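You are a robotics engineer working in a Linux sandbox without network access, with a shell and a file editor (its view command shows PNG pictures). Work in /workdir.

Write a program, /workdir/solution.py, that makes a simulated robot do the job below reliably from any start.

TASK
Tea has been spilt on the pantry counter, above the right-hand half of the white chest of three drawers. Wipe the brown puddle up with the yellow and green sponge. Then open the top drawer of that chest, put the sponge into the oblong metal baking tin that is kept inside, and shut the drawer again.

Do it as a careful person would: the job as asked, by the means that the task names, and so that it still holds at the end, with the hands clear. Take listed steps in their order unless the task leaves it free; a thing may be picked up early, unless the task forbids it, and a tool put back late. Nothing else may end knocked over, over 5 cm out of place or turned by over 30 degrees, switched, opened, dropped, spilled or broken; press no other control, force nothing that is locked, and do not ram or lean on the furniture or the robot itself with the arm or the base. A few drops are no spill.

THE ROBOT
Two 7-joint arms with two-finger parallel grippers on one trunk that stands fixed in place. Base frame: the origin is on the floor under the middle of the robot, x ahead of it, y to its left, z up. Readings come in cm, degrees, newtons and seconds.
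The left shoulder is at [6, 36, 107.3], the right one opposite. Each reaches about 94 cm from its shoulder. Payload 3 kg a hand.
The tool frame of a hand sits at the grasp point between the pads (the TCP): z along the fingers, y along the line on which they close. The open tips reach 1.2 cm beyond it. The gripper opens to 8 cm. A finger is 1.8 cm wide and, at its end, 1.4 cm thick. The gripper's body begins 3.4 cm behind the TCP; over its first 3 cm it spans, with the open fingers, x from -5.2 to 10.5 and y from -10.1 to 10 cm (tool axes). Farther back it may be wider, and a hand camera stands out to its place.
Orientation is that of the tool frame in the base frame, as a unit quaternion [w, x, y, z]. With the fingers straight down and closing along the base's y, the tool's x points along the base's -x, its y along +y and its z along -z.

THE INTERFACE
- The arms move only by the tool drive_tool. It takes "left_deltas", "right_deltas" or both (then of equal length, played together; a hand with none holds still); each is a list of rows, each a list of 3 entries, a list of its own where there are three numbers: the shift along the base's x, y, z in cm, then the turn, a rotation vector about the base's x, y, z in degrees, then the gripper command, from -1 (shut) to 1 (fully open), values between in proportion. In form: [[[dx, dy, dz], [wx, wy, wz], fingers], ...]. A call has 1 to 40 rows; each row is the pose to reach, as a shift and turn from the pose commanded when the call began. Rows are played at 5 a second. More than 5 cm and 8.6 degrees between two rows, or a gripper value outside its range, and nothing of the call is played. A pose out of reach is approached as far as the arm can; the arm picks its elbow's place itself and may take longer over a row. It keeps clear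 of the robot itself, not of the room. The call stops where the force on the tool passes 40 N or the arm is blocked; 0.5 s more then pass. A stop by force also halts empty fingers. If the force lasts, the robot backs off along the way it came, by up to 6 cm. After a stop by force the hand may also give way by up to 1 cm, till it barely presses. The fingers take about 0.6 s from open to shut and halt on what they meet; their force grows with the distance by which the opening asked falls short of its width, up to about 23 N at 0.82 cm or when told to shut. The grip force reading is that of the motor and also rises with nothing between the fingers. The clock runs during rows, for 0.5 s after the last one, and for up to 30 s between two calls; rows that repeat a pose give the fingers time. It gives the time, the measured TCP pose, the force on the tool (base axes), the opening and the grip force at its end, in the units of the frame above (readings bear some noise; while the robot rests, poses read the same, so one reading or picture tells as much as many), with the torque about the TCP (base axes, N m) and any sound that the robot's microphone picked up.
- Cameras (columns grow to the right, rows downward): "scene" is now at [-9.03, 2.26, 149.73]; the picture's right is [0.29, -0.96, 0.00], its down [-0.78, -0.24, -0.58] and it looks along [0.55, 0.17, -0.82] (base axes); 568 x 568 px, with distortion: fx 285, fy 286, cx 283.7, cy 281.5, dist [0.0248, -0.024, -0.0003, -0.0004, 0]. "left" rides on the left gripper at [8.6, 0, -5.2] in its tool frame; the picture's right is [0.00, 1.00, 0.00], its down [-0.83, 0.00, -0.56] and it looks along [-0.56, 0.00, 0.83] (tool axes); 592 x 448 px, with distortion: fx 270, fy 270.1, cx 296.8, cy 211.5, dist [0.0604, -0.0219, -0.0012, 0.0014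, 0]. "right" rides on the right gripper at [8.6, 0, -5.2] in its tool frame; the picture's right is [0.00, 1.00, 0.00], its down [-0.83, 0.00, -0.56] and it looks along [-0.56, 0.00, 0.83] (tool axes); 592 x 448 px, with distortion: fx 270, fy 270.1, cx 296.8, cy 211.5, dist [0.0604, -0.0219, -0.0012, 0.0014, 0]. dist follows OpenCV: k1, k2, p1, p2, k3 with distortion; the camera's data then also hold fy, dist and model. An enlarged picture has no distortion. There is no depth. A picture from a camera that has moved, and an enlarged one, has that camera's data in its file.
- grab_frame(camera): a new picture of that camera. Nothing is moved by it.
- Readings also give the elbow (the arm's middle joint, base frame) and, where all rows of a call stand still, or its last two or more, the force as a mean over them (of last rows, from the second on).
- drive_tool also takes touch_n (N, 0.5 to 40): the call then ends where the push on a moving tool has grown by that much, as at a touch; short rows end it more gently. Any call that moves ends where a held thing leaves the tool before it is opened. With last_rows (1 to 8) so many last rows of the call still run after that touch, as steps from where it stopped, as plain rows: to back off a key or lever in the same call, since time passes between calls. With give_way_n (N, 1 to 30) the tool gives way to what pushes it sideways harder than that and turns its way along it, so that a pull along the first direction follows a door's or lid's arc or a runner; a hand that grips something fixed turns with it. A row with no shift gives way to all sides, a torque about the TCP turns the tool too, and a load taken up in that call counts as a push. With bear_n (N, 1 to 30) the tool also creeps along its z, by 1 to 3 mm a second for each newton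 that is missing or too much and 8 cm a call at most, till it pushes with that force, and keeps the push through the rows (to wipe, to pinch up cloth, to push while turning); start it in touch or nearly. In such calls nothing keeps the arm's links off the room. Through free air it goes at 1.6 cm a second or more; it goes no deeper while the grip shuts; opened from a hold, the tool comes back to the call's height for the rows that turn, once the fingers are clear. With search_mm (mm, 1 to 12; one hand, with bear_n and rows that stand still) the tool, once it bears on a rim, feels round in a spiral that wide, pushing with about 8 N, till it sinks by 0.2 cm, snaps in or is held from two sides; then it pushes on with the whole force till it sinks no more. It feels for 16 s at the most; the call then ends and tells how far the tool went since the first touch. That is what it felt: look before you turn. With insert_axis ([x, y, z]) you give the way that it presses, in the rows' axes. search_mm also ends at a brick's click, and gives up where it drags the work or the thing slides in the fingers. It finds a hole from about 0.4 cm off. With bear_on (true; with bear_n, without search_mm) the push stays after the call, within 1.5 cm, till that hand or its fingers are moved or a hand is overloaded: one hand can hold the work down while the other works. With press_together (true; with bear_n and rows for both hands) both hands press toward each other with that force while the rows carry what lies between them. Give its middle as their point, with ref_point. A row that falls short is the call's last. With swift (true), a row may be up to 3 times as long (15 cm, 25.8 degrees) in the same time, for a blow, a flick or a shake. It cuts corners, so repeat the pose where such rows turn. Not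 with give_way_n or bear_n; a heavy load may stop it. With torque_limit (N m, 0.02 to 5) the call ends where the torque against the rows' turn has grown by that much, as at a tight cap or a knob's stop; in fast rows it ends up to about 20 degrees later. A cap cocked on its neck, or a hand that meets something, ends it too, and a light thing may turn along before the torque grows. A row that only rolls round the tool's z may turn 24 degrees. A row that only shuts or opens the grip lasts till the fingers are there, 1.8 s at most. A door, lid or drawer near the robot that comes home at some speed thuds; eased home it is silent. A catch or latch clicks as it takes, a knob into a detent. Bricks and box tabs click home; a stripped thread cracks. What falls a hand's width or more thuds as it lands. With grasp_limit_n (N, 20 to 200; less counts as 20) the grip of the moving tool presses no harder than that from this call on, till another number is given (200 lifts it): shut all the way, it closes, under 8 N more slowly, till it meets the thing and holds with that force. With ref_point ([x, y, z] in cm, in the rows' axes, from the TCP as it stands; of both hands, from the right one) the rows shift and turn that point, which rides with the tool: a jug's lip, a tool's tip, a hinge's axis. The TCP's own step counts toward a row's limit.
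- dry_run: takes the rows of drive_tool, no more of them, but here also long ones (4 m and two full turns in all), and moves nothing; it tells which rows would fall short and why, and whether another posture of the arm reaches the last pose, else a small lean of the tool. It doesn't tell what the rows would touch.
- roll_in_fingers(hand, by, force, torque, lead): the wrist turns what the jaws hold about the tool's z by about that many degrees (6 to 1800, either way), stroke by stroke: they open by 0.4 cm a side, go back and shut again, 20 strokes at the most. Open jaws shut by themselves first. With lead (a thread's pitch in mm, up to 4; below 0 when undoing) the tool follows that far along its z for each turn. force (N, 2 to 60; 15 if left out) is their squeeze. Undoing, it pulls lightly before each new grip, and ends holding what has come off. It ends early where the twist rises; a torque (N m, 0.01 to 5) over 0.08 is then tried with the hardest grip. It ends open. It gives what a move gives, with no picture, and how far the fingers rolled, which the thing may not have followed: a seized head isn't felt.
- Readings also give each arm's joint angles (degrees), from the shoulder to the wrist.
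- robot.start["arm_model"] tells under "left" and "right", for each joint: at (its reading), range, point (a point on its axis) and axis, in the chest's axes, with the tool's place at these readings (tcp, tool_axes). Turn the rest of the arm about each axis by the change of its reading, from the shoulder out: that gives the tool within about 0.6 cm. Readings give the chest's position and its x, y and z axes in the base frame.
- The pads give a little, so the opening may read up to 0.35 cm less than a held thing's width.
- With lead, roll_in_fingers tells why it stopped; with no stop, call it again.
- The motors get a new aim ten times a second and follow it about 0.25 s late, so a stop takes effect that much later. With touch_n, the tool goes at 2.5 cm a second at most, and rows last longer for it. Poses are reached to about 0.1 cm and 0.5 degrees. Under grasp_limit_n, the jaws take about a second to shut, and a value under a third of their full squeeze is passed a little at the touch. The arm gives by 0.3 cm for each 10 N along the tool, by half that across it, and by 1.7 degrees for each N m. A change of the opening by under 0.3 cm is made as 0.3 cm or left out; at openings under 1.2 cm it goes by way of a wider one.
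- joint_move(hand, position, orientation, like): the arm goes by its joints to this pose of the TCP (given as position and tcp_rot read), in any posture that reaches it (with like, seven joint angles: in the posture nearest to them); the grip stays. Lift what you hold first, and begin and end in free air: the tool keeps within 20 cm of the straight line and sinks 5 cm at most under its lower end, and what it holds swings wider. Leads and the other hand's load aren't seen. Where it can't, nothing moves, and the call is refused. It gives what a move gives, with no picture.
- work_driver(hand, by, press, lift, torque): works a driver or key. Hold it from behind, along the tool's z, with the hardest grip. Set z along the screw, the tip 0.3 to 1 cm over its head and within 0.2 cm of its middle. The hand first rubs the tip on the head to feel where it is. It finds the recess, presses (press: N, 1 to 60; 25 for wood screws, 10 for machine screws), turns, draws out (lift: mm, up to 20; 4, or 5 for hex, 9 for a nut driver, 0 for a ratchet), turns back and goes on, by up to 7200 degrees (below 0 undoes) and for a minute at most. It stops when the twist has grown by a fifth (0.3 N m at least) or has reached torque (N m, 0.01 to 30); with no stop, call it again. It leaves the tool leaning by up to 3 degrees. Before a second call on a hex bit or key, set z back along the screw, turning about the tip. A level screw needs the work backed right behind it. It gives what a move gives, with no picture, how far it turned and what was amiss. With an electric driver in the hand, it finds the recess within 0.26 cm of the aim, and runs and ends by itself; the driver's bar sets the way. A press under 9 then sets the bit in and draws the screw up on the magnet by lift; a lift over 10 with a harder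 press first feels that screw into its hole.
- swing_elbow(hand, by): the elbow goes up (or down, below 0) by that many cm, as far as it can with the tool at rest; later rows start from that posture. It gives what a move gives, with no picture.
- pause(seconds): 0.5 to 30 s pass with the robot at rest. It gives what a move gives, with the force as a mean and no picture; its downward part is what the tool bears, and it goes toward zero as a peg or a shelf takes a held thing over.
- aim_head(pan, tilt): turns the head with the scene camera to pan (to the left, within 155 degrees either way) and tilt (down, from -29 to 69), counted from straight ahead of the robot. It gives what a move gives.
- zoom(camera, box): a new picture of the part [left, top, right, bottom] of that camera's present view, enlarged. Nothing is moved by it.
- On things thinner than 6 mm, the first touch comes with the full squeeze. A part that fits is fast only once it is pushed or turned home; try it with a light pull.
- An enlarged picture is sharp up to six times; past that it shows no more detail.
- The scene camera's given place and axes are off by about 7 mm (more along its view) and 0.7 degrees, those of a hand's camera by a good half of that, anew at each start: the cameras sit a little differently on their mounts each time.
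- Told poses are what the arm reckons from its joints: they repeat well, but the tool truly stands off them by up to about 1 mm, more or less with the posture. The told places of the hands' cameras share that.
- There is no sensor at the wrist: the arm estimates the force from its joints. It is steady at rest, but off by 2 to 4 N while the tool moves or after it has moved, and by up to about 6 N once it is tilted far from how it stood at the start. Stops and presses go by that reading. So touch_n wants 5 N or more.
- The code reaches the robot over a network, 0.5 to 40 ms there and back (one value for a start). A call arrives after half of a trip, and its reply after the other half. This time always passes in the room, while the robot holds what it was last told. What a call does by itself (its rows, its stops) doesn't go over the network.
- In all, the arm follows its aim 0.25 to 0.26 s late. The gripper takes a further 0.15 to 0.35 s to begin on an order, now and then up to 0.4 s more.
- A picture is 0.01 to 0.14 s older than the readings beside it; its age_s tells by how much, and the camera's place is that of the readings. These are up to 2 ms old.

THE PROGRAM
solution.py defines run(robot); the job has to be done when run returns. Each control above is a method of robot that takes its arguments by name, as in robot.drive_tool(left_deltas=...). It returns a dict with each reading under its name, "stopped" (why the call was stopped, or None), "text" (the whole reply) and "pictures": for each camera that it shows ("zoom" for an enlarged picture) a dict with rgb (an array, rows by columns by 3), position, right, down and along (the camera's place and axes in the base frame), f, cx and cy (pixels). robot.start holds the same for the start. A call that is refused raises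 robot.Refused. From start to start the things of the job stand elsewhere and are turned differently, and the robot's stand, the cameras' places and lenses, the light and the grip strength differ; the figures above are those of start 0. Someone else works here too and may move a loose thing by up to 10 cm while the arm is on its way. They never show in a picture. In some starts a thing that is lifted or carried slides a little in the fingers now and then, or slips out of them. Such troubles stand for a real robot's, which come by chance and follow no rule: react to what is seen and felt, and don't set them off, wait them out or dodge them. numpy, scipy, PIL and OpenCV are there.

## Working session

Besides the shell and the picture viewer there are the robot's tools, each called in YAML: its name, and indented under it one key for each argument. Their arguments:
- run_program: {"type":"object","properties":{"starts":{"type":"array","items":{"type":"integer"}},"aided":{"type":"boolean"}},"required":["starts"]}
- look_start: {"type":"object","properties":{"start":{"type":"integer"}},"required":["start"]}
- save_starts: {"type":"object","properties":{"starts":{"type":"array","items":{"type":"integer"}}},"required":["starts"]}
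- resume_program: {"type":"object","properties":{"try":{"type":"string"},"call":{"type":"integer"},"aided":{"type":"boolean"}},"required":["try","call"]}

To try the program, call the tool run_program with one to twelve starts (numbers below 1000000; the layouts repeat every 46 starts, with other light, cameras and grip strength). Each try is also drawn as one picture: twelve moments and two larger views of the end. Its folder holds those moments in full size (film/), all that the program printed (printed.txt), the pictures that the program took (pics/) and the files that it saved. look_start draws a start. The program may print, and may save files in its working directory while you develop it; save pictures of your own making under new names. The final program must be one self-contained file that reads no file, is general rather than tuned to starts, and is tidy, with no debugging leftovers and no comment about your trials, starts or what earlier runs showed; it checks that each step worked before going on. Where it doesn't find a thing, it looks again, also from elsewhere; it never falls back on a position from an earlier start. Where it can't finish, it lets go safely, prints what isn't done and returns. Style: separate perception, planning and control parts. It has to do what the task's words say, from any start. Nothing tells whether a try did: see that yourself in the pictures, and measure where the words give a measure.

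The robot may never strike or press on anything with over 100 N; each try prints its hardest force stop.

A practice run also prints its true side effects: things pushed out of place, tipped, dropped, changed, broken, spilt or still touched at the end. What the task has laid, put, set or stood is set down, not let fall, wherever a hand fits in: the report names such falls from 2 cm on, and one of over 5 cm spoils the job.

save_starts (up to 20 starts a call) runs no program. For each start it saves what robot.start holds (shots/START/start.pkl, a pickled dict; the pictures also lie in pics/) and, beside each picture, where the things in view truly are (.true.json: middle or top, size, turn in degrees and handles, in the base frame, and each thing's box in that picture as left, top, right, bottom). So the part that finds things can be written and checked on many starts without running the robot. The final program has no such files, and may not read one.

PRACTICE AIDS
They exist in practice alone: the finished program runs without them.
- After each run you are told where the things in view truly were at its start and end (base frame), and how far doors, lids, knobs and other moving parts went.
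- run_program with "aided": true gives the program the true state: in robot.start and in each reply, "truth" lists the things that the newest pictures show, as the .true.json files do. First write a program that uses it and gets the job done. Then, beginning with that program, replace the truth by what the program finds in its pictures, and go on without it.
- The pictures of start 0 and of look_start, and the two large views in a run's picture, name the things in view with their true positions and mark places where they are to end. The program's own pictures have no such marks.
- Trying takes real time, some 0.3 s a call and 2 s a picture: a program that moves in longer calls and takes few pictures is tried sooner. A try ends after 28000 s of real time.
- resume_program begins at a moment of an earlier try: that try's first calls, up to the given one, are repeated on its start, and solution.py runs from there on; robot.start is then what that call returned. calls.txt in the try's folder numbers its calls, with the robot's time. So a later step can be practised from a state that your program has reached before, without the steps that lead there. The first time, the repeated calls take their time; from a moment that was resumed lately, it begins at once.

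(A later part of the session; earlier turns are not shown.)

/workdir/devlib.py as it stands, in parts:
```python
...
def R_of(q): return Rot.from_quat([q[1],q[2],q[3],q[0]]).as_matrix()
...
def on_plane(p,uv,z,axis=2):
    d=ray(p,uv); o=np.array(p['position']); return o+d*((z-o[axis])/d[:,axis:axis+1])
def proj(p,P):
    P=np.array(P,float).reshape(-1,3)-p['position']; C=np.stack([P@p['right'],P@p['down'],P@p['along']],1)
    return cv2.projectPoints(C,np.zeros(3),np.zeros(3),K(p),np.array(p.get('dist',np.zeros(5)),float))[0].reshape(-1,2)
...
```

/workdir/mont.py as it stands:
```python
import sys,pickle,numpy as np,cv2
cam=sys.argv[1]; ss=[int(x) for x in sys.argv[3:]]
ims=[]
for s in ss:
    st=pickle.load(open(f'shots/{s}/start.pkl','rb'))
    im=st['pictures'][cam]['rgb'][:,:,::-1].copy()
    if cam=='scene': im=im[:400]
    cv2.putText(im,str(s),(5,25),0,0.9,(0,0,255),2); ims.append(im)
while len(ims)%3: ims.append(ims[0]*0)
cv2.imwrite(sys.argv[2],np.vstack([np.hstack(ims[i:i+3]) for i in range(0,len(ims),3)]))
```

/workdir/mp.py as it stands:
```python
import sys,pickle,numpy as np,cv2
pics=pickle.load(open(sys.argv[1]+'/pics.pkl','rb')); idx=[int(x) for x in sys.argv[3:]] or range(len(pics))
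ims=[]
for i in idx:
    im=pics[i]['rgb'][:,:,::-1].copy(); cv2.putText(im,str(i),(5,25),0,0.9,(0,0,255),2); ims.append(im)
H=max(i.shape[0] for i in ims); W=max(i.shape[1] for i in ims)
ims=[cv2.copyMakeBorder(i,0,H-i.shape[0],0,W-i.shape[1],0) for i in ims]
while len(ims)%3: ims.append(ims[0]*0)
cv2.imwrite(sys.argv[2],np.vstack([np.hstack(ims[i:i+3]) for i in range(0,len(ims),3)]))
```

View /workdir/v/a.png

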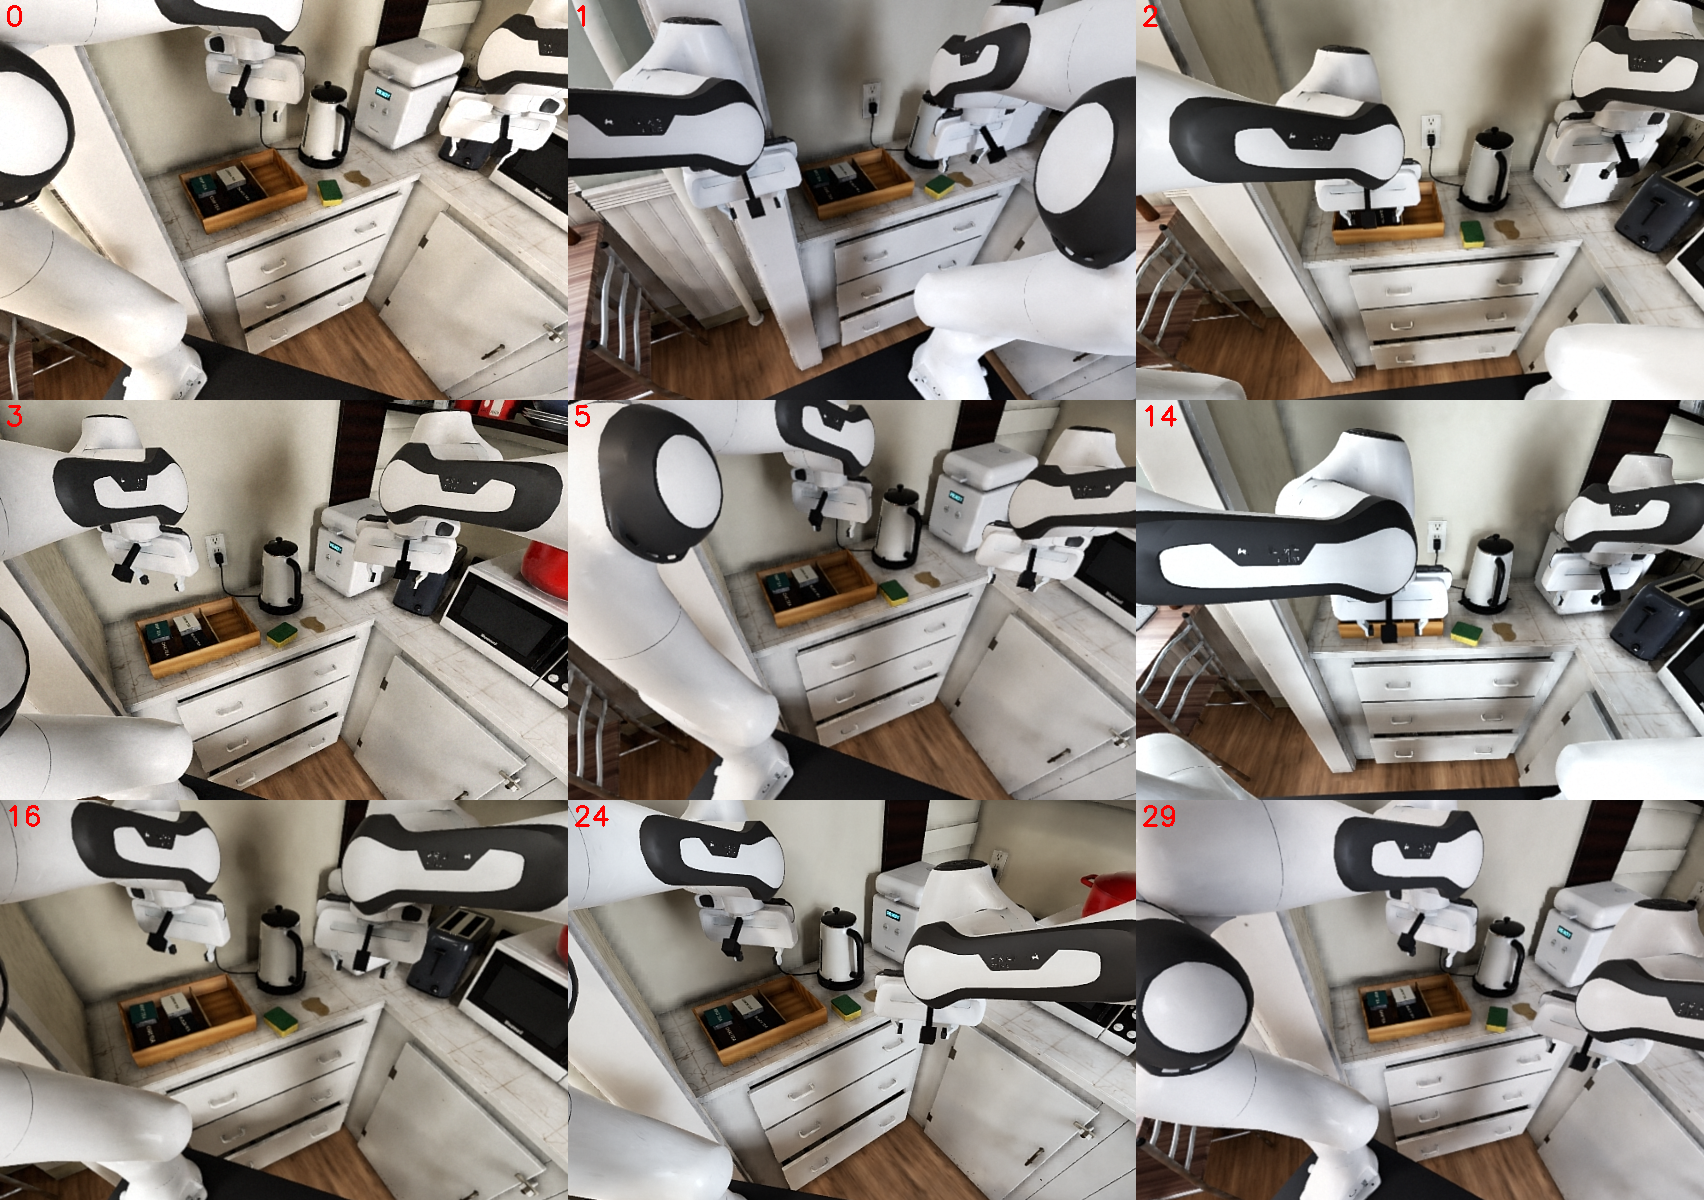

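```bash
cd /workdir && cat > t2.py <<'E'
from kin import *
ims=[]
for s in range(34):
    S=pickle.load(open(f'shots/{s}/start.pkl','rb'))
    for h in ('left','right'):
        p=S['pictures'][h]; R=R_of(S[h+'_tcp_rot']); t=np.array(S[h+'_position'])
        if h=='right': print(s,((p['position']-t)@R).round(2),(np.array(p['along'])@R).round(3),p['rgb'].shape,p['f'],p['cx'],p['cy'],'| scene',np.round(S['pictures']['scene']['position'],1),S['pictures']['scene']['rgb'].shape,S['pictures']['scene']['f'],S['head pan, tilt'])
print(S['arm_model']['right']['range'],S['arm_model']['left']['range'])
E
python3 t2.py; python3 mont.py right v/a.png 0 1 2 3 5 14 16 24 29; python3 mp.py runs/005_start2 v/b.png
```

```text
0 [ 8.58  0.06 -5.15] [-0.562  0.001  0.827] (448, 592, 3) 270.0 296.8 211.5 | scene [ -9.    2.3 149.7] (568, 568, 3) 285.0 [17.1, 54.7]
1 [ 8.58  0.06 -5.13] [-0.561 -0.002  0.828] (448, 592, 3) 270.0 296.8 211.5 | scene [ -9.3  -3.1 149.8] (568, 568, 3) 275.2 [-23.8, 54.1]
2 [ 8.56  0.07 -5.15] [-0.562 -0.001  0.827] (448, 592, 3) 270.0 296.8 211.5 | scene [ -8.4  -0.8 150.2] (568, 568, 3) 274.3 [-6.1, 51.7]
3 [ 8.59  0.05 -5.14] [-0.562  0.001  0.827] (448, 592, 3) 270.0 296.8 211.5 | scene [ -8.3   2.3 150.6] (568, 568, 3) 281.7 [16.0, 48.2]
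4 [ 8.61  0.05 -5.16] [-0.564  0.     0.826] (448, 592, 3) 270.0 296.8 211.5 | scene [ -8.1   1.9 150.8] (568, 568, 3) 307.7 [12.7, 47.4]
5 [ 8.57  0.05 -5.17] [-0.563  0.001  0.827] (448, 592, 3) 270.0 296.8 211.5 | scene [ -9.2   2.8 149.7] (568, 568, 3) 273.4 [21.0, 54.8]
6 [ 8.59  0.11 -5.14] [-0.563  0.     0.827] (448, 592, 3) 270.0 296.8 211.5 | scene [ -8.4   1.4 150.2] (568, 568, 3) 298.8 [10.3, 51.2]
7 [ 8.57  0.08 -5.15] [-0.561 -0.001  0.828] (448, 592, 3) 270.0 296.8 211.5 | scene [ -8.3   1.6 150.4] (568, 568, 3) 273.0 [11.0, 49.8]
8 [ 8.6   0.07 -5.16] [-0.562  0.002  0.827] (448, 592, 3) 270.0 296.8 211.5 | scene [ -9.1   3.2 150.1] (568, 568, 3) 278.5 [23.7, 52.1]
9 [ 8.59  0.06 -5.14] [-0.563 -0.     0.827] (448, 592, 3) 270.0 296.8 211.5 | scene [ -8.4   1.9 150.4] (568, 568, 3) 304.5 [13.4, 50.0]
10 [ 8.57  0.06 -5.14] [-0.564 -0.     0.826] (448, 592, 3) 270.0 296.8 211.5 | scene [ -9.    1.  149.4] (568, 568, 3) 275.9 [7.5, 56.9]
11 [ 8.57  0.04 -5.16] [-0.563  0.001  0.827] (448, 592, 3) 270.0 296.8 211.5 | scene [ -8.    3.2 151.6] (568, 568, 3) 277.9 [21.2, 42.1]
12 [ 8.57  0.06 -5.17] [-0.562 -0.     0.828] (448, 592, 3) 270.0 296.8 211.5 | scene [ -9.    2.6 149.8] (568, 568, 3) 285.0 [19.3, 53.9]
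13 [ 8.59  0.06 -5.16] [-0.563 -0.001  0.826] (448, 592, 3) 270.0 296.8 211.5 | scene [ -8.8   2.8 150.2] (568, 568, 3) 297.3 [20.1, 51.4]
14 [ 8.6   0.06 -5.17] [-0.562 -0.     0.827] (448, 592, 3) 270.0 296.8 211.5 | scene [ -8.2  -0.4 150.4] (568, 568, 3) 273.8 [-3.1, 50.1]
15 [ 8.59  0.07 -5.16] [-0.562  0.     0.827] (448, 592, 3) 270.0 296.8 211.5 | scene [ -8.    1.7 150.9] (568, 568, 3) 287.1 [11.6, 46.7]
16 [ 8.6   0.08 -5.14] [-0.562  0.     0.827] (448, 592, 3) 270.0 296.8 211.5 | scene [ -8.8   2.4 150. ] (568, 568, 3) 291.3 [17.4, 52.8]
17 [ 8.57  0.08 -5.16] [-0.561 -0.001  0.828] (448, 592, 3) 270.0 296.8 211.5 | scene [ -8.1   2.6 151.1] (568, 568, 3) 297.7 [17.5, 45.0]
18 [ 8.6   0.07 -5.17] [-0.562  0.     0.827] (448, 592, 3) 270.0 296.8 211.5 | scene [ -8.2   3.3 151.4] (568, 568, 3) 273.2 [22.1, 43.6]
19 [ 8.59  0.06 -5.17] [-0.56   0.001  0.828] (448, 592, 3) 270.0 296.8 211.5 | scene [ -7.9   2.7 151.5] (568, 568, 3) 280.1 [17.6, 42.7]
20 [ 8.57  0.06 -5.17] [-0.563  0.     0.827] (448, 592, 3) 270.0 296.8 211.5 | scene [ -8.5   3.4 150.9] (568, 568, 3) 304.5 [23.5, 46.3]
21 [ 8.57  0.08 -5.18] [-0.562  0.     0.827] (448, 592, 3) 270.0 296.8 211.5 | scene [ -8.8  -2.  150. ] (568, 568, 3) 286.7 [-15.0, 53.0]
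22 [ 8.59  0.07 -5.14] [-0.561 -0.001  0.828] (448, 592, 3) 270.0 296.8 211.5 | scene [ -8.8   2.1 150. ] (568, 568, 3) 302.3 [15.5, 52.9]
23 [ 8.58  0.01 -5.13] [-0.563  0.001  0.826] (448, 592, 3) 270.0 296.8 211.5 | scene [ -9.6   3.1 149.4] (568, 568, 3) 277.3 [24.5, 56.8]
24 [ 8.58  0.04 -5.18] [-0.562  0.001  0.827] (448, 592, 3) 270.0 296.8 211.5 | scene [ -8.4   1.5 150.3] (568, 568, 3) 298.6 [10.3, 50.8]
25 [ 8.59  0.06 -5.15] [-0.561  0.001  0.828] (448, 592, 3) 270.0 296.8 211.5 | scene [ -9.4   3.1 149.6] (568, 568, 3) 291.3 [24.2, 55.5]
26 [ 8.58  0.02 -5.17] [-0.563  0.     0.827] (448, 592, 3) 270.0 296.8 211.5 | scene [ -8.4   3.9 151.4] (568, 568, 3) 273.3 [26.2, 43.2]
27 [ 8.58  0.05 -5.18] [-0.563  0.002  0.826] (448, 592, 3) 270.0 296.8 211.5 | scene [ -8.2   1.7 150.6] (568, 568, 3) 272.1 [11.9, 48.6]
28 [ 8.6   0.05 -5.16] [-0.563 -0.001  0.826] (448, 592, 3) 270.0 296.8 211.5 | scene [ -8.9   3.5 150.4] (568, 568, 3) 286.9 [25.0, 49.6]
29 [ 8.59  0.07 -5.17] [-0.563  0.     0.827] (448, 592, 3) 270.0 296.8 211.5 | scene [ -9.4   3.9 150.2] (568, 568, 3) 276.8 [29.3, 51.6]
30 [ 8.6   0.08 -5.13] [-0.564  0.001  0.826] (448, 592, 3) 270.0 296.8 211.5 | scene [ -8.    2.9 150.9] (568, 568, 3) 272.9 [18.9, 45.4]
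31 [ 8.57  0.05 -5.14] [-0.563 -0.     0.827] (448, 592, 3) 270.0 296.8 211.5 | scene [ -8.    2.2 150.2] (568, 568, 3) 298.0 [14.4, 48.8]
32 [ 8.6   0.06 -5.15] [-0.561 -0.     0.828] (448, 592, 3) 270.0 296.8 211.5 | scene [ -8.6   3.5 150.8] (568, 568, 3) 283.1 [24.3, 47.1]
33 [ 8.6   0.05 -5.15] [-0.563 -0.002  0.827] (448, 592, 3) 270.0 296.8 211.5 | scene [ -8.6   3.5 150.8] (568, 568, 3) 273.0 [24.1, 47.2]
[[-164.0, 164.0], [-99.0, 99.0], [-164.0, 164.0], [6.0, 174.0], [-164.0, 164.0], [-33.0, 179.0], [-209.0, 119.0]] [[-164.0, 164.0], [-99.0, 99.0], [-164.0, 164.0], [6.0, 174.0], [-164.0, 164.0], [-33.0, 179.0], [-209.0, 119.0]]
```

View /workdir/v/a.png

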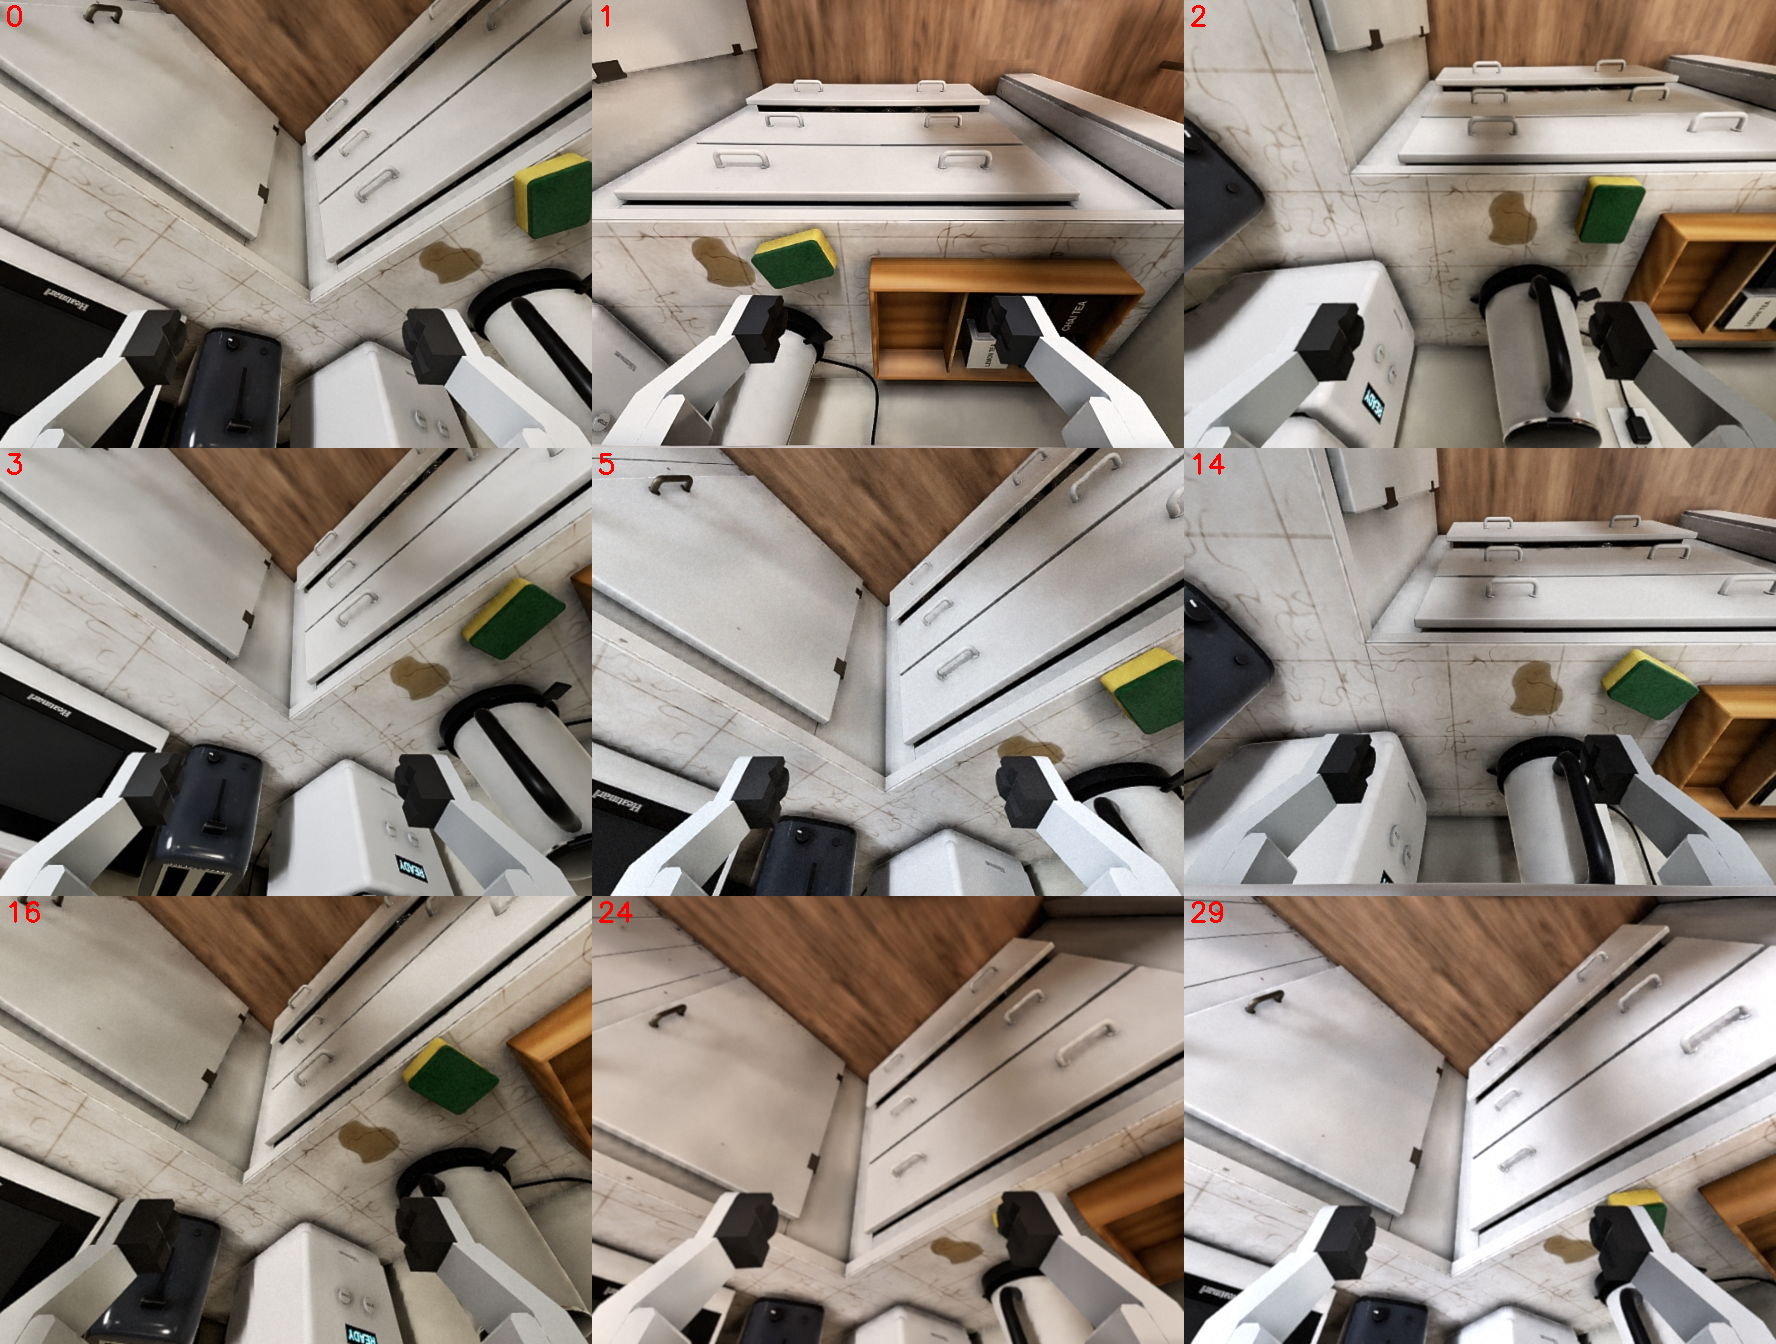

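View /workdir/v/b.png

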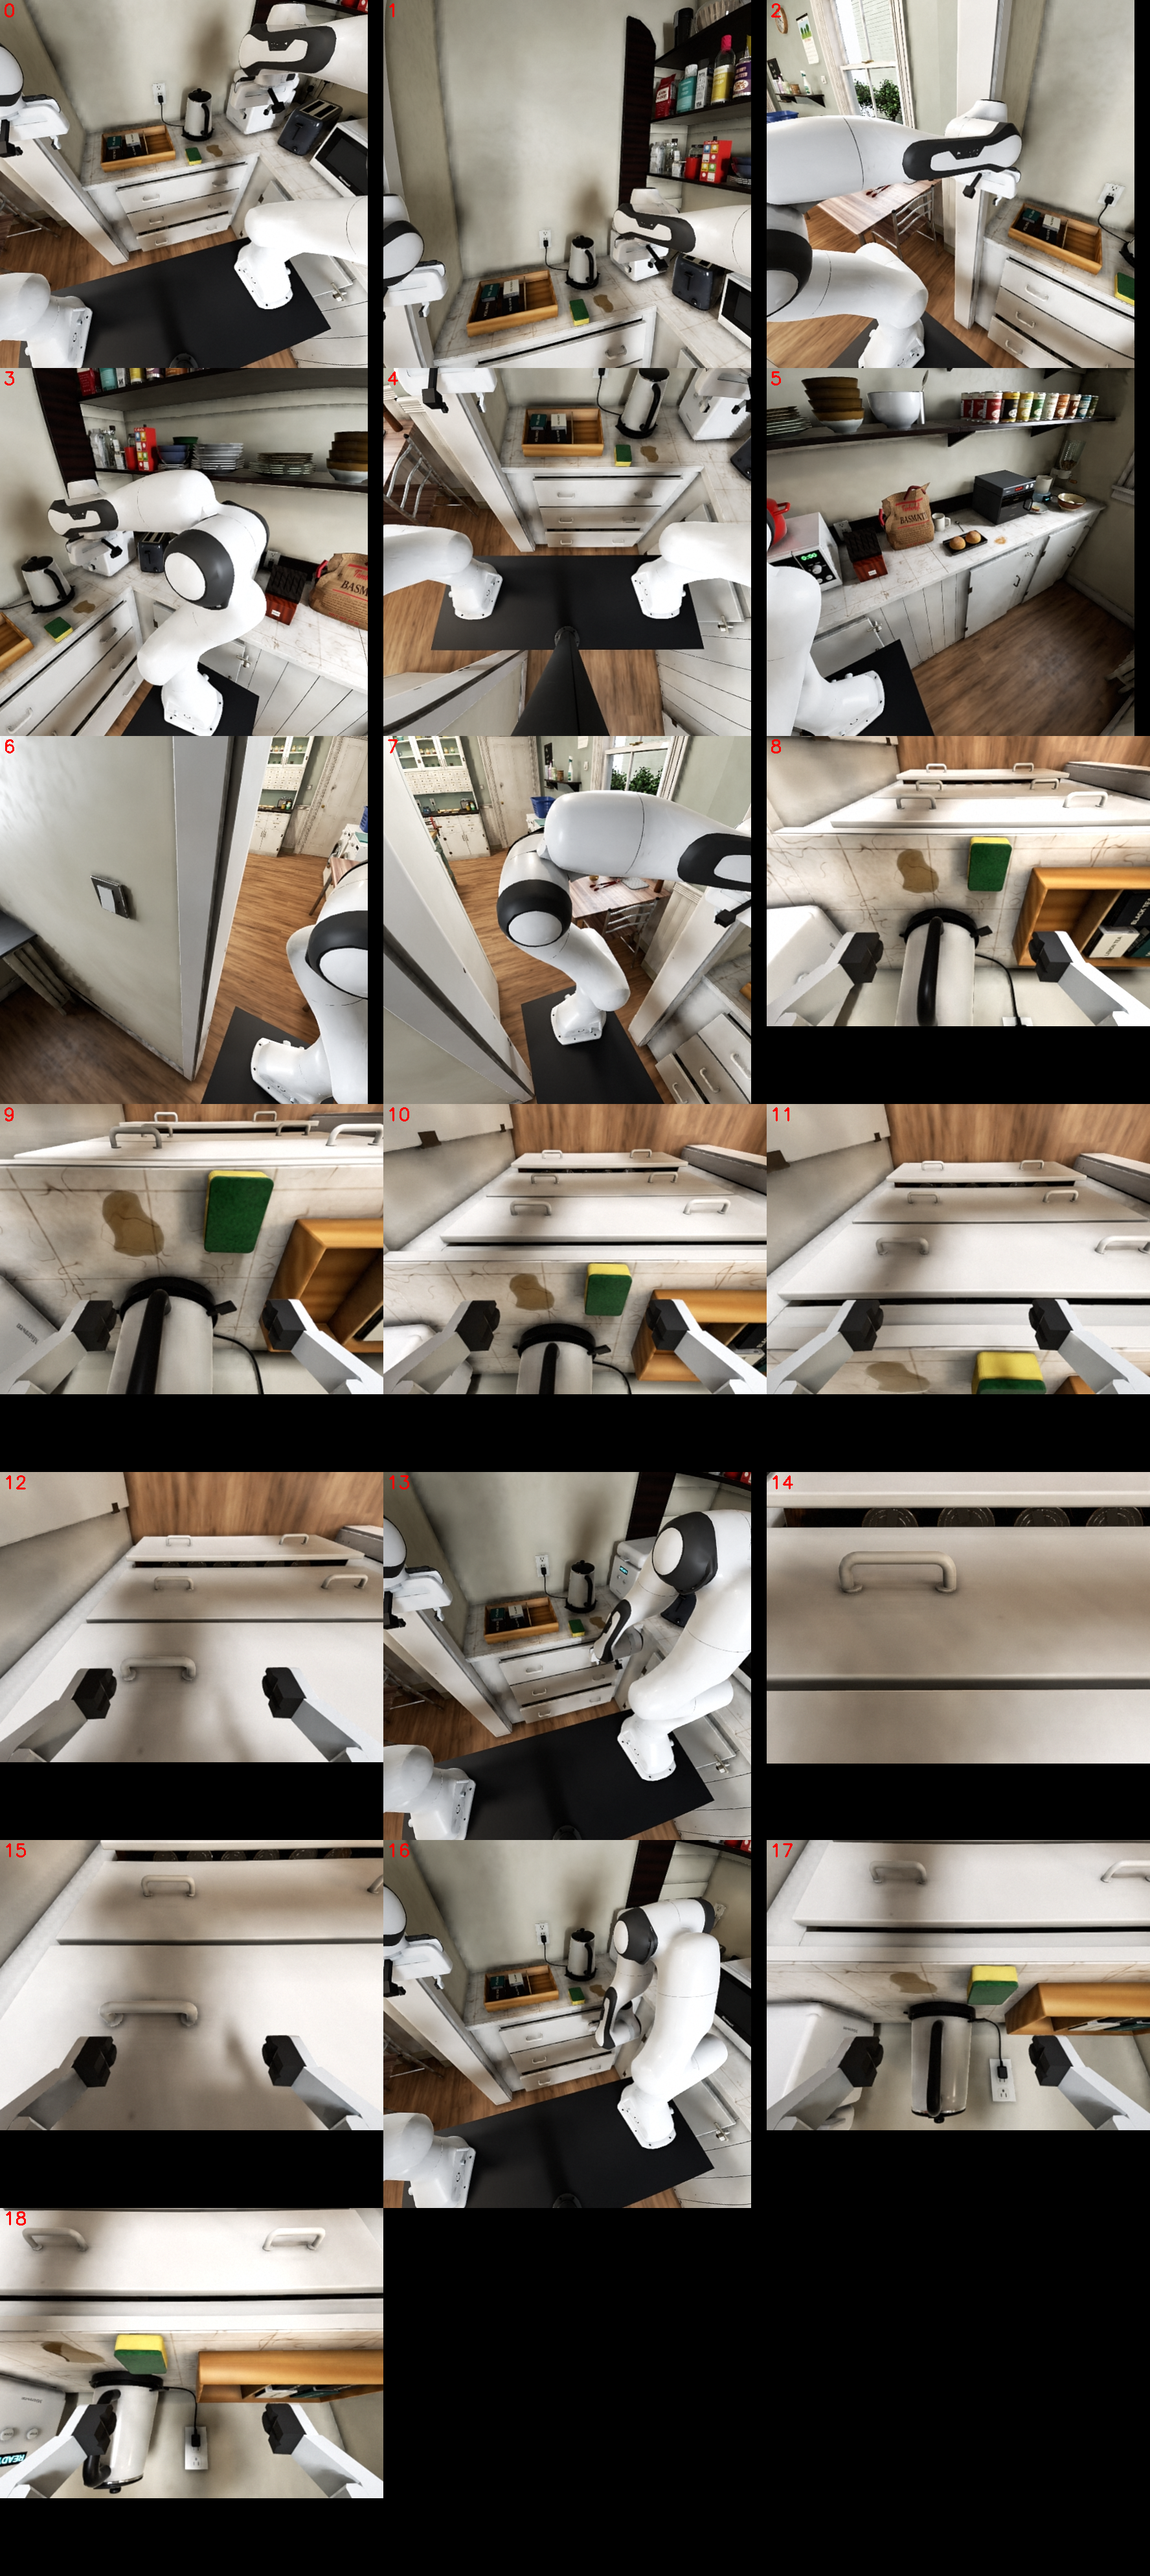

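```bash
cd /workdir && cat > t2.py <<'E'
from kin import *
ims=[]
for s,h in [(24,'right'),(5,'right'),(0,'left')]:
    S=pickle.load(open(f'shots/{s}/start.pkl','rb'))
    p=S['pictures'][h]; im=p['rgb'][280:420,:,::-1]
    im=np.hstack([im[:,70:210],im[:,385:525]]); im=(255*(im/255.)**.6).astype(np.uint8)
    im=cv2.resize(im,None,fx=5,fy=5,interpolation=cv2.INTER_CUBIC)
    for k in range(0,140,10):
        cv2.putText(im,str(280+k),(0,k*5+5),0,.4,(0,0,255),1); cv2.putText(im,str(70+k),(k*5,12),0,.4,(0,0,255),1); cv2.putText(im,str(385+k),(700+k*5,12),0,.4,(0,0,255),1)
    ims.append(im)
cv2.imwrite('v/a.png',np.vstack(ims[:2]))
E
python3 t2.py
```

```text
(no output)
```

View /workdir/v/a.png

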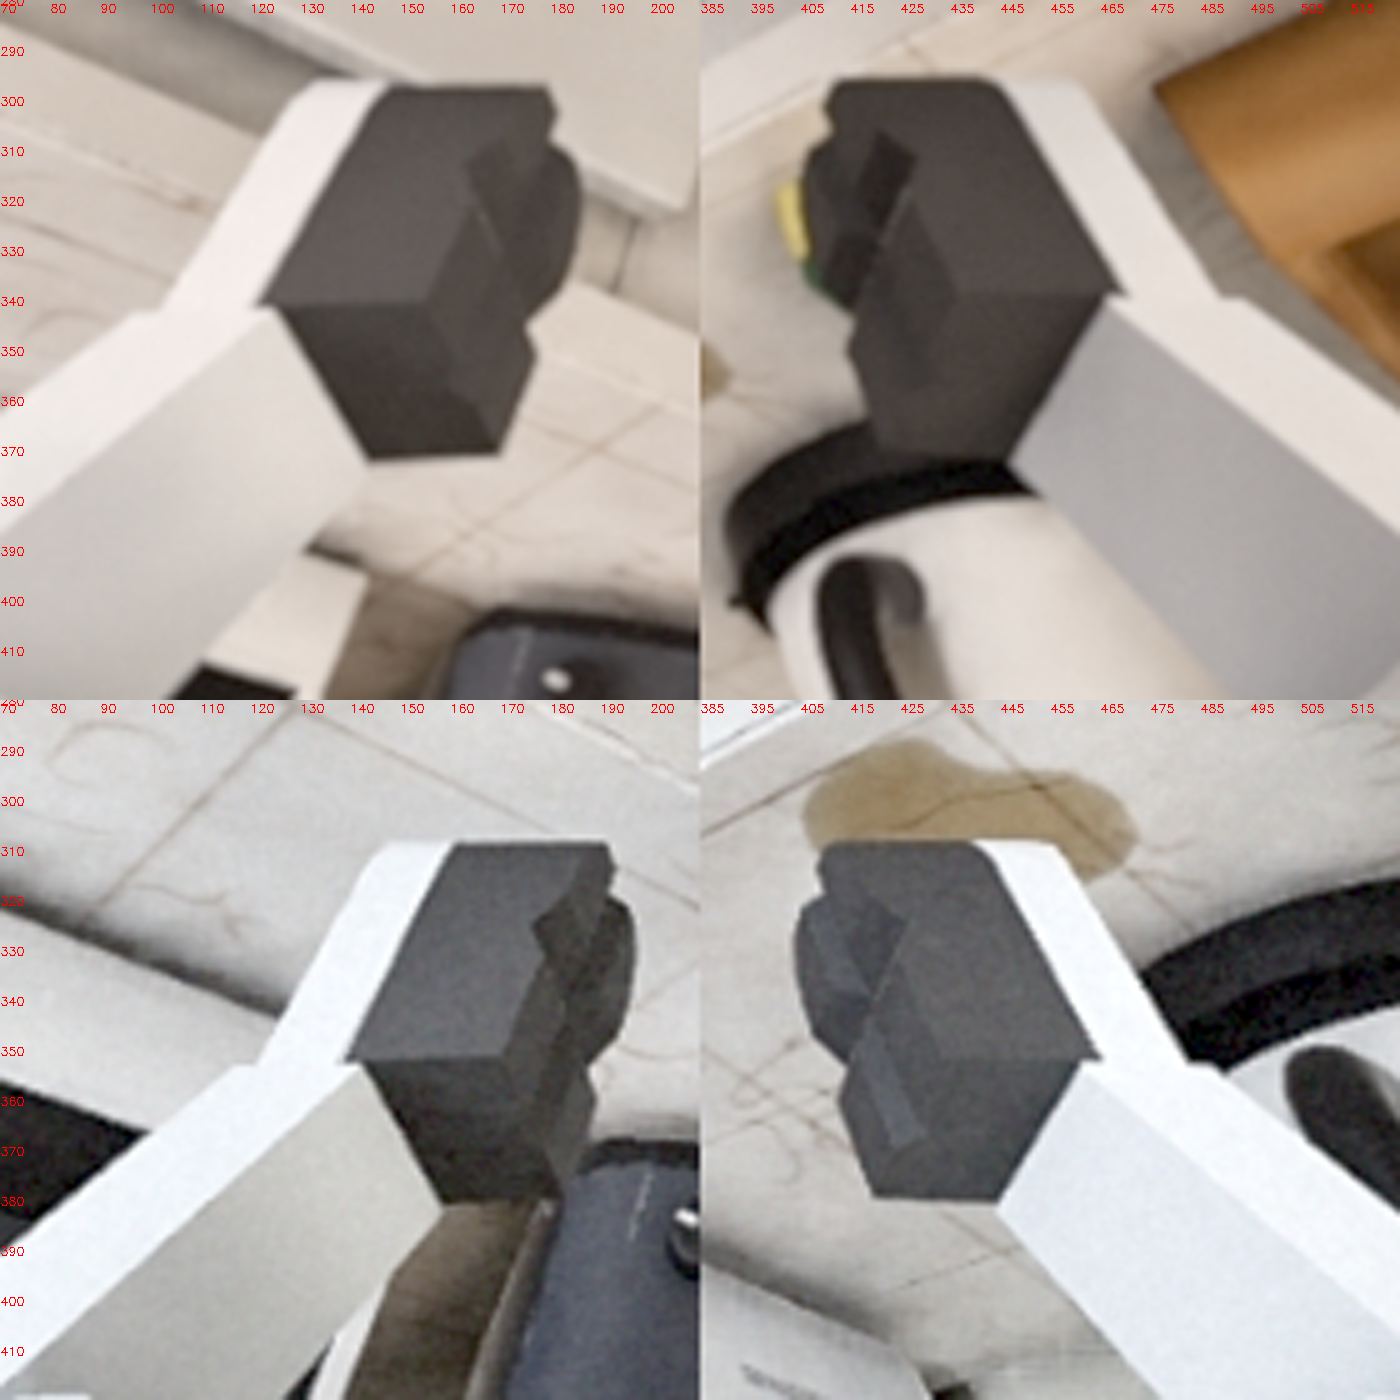

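```bash
cd /workdir && cat > t3.py <<'E'
from kin import *
from scipy.optimize import minimize
from scipy.ndimage import map_coordinates
S=pickle.load(open(f'shots/5/start.pkl','rb')); p=S['pictures']['right']; R=R_of(S['right_tcp_rot']); t=np.array(S['right_position'])
pt=dict(p,position=(p['position']-t)@R,right=p['right']@R,down=p['down']@R,along=p['along']@R)
for uv in [(127.5,346.5),(467,346),(151,303),(443,302)]: print(on_plane(pt,uv,0.9,0))
for uv in [(131,347),(148,377),(463,346),(446,376)]: print(on_plane(pt,uv,-0.85,2))
def fit(S,h,Y=5.25,Y2=5.17,Z=-0.85):
    p=S['pictures'][h]; R=R_of(S[h+'_tcp_rot']); t=np.array(S[h+'_position'])
    pt=dict(p,position=(p['position']-t)@R,right=p['right']@R,down=p['down']@R,along=p['along']@R)
    g=cv2.GaussianBlur(p['rgb'].astype(np.float32).mean(2),(0,0),1.0)
    s=np.linspace(0,1,8)[:,None]
    E=np.vstack([np.array([.9,Y,.9])*(1-s)+s*[.9,Y,Z+.15],np.array([.7,Y2,Z])*(1-s)+s*[-.7,Y2,Z]])
    def score(D,w):
        out=0
        for side in(1,-1):
            for sg in (1,-1):
                P=(E+[0,sg*w,0])*[1,side,1]
                uv=proj(pt,(P[None]-D[:,None]).reshape(-1,3))
                out=out+sg*map_coordinates(g,uv.T[::-1],order=1).reshape(len(D),-1).mean(1)
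        return out
    c=np.zeros(3)
    for span,w in[(1.2,.2),(.25,.08),(.05,.06)]:
        a=np.linspace(-span,span,13); D=c+np.stack(np.meshgrid(a,a,a),-1).reshape(-1,3); sc=score(D,w); c=D[sc.argmax()]
    return c,sc.max()
out=[]
for s in range(34):
    S=pickle.load(open(f'shots/{s}/start.pkl','rb'))
    r=[fit(S,h) for h in('left','right')]; print(s,r[0][0].round(2),round(r[0][1]),r[1][0].round(2),round(r[1][1])); out+=[r[0][0],r[1][0]]
print(np.mean(out,0),np.std(out,0))
E
python3 t3.py
```

```text
[[ 0.9        -4.79722169 -0.78232007]]
[[ 0.9         4.93239377 -0.76230215]]
[[ 0.9        -4.79500202  0.6824899 ]]
[[0.9        4.93453541 0.72588896]]
[[ 0.99001656 -4.63507176 -0.85      ]]
[[-0.72619366 -4.66682962 -0.85      ]]
[[ 1.04898683  4.72693494 -0.85      ]]
[[-0.65093993  4.75756944 -0.85      ]]
0 [ 0.33 -0.09 -1.05] 220 [ 0.67  0.04 -0.24] 260
1 [ 0.44 -0.52 -0.23] 289 [ 0.97  0.03 -1.11] 239
2 [ 0.62  0.26 -1.17] 237 [ 0.15  0.12 -0.1 ] 183
3 [ 0.33 -0.43 -0.62] 280 [ 0.78  0.26 -0.48] 226
4 [ 0.69  0.37 -1.39] 246 [ 0.79  0.17 -1.26] 192
5 [ 0.11 -0.35 -0.38] 244 [ 1.08 -0.19 -0.53] 286
6 [ 1.39  0.18 -1.32] 217 [ 0.73  0.02 -0.18] 253
7 [ 0.28  0.22 -0.48] 213 [ 0.17  0.39 -0.75] 196
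8 [ 0.56  0.12 -0.36] 213 [ 0.48 -0.14  0.17] 272
9 [-0.61  0.28 -0.29] 232 [ 0.57 -0.16 -0.63] 194
10 [ 1.08 -0.49 -1.12] 217 [ 0.57  0.13 -1.14] 222
11 [ 0.34 -0.18 -0.65] 217 [ 0.58 -0.03 -0.78] 252
12 [ 0.72  0.04 -0.24] 241 [ 0.48 -0.04 -0.56] 280
13 [ 0.42  0.07 -0.93] 245 [ 0.65  0.01 -0.82] 209
14 [ 0.12  0.12 -0.18] 256 [ 0.43  0.08 -1.08] 190
15 [ 1.08 -0.06 -1.17] 215 [ 0.14  0.11 -0.91] 217
16 [ 0.66  0.37 -0.92] 239 [ 0.47  0.3  -0.41] 197
17 [ 0.97  0.16 -0.89] 271 [ 0.59  0.28 -0.56] 270
18 [ 0.24  0.04 -0.5 ] 232 [ 0.02  0.19 -0.31] 253
19 [ 0.49  0.11 -0.67] 239 [ 0.36 -0.17 -0.36] 301
20 [ 0.56  0.08 -1.46] 189 [ 0.52 -0.03  0.12] 232
21 [ 0.75  0.45 -1.  ] 226 [ 0.73 -0.03 -0.89] 220
22 [ 0.37  0.1  -0.08] 243 [ 0.71  0.07 -0.5 ] 275
23 [ 0.18  0.31 -0.93] 253 [ 0.62  0.58 -1.09] 238
24 [ 0.72  0.22 -0.58] 206 [ 0.2   0.01 -0.41] 218
25 [ 0.57 -0.15 -0.73] 277 [ 0.65  0.11 -0.55] 263
26 [ 0.68  0.12 -0.63] 255 [ 0.87  0.07 -1.2 ] 224
27 [ 0.74 -0.02 -1.2 ] 220 [-0.07 -0.21  0.24] 217
28 [ 0.6   0.04 -1.4 ] 226 [ 1.36  0.08 -1.  ] 265
29 [ 0.24  0.25 -0.43] 244 [ 0.82 -0.13 -0.29] 248
30 [ 0.43  0.22 -0.61] 269 [ 0.02 -0.46 -0.47] 215
31 [ 0.34 -0.01 -0.84] 251 [ 0.77  0.05 -0.94] 225
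32 [ 0.45  0.11 -1.17] 234 [ 0.65 -0.25 -0.99] 231
33 [ 0.59  0.31 -0.88] 273 [ 0.31  0.55 -0.45] 167
[ 0.53529412  0.06053922 -0.69093137] [0.32717697 0.22471213 0.39814402]
```

```bash
cd /workdir && sed -i 's/Y=5.25,Y2=5.17,Z=-0.85/Y=4.86,Y2=4.7,Z=-0.8/; s/\[.9,Y,.9\]/[.9,Y,.65]/; s/\[.7,Y2,Z\]/[.8,Y2,Z]/; s/\[-.7,Y2,Z\]/[-.55,Y2,Z]/' t3.py && python3 t3.py | tail -12
```

```text
23 [-0.41  0.28 -0.41] 284 [ 0.    0.54 -0.55] 268
24 [ 0.08  0.21 -0.09] 230 [-0.39  0.01  0.07] 248
25 [-0.05 -0.13 -0.23] 310 [ 0.02  0.09 -0.06] 294
26 [ 0.04  0.12 -0.14] 290 [ 0.23  0.07 -0.65] 254
27 [ 0.11 -0.01 -0.65] 252 [-0.63 -0.2   0.67] 247
28 [-0.03  0.04 -0.83] 254 [ 0.68  0.07 -0.47] 298
29 [-0.36  0.23  0.06] 273 [ 0.18 -0.12  0.17] 281
30 [-0.18  0.21 -0.12] 294 [-0.57 -0.43  0.02] 245
31 [-0.27 -0.01 -0.32] 283 [ 0.14  0.04 -0.42] 260
32 [-0.17  0.1  -0.62] 268 [ 0.03 -0.23 -0.47] 262
33 [-0.03  0.29 -0.36] 304 [-0.29  0.5   0.03] 193
[-0.08210784  0.05514706 -0.18823529] [0.30329167 0.20696625 0.36262037]
```

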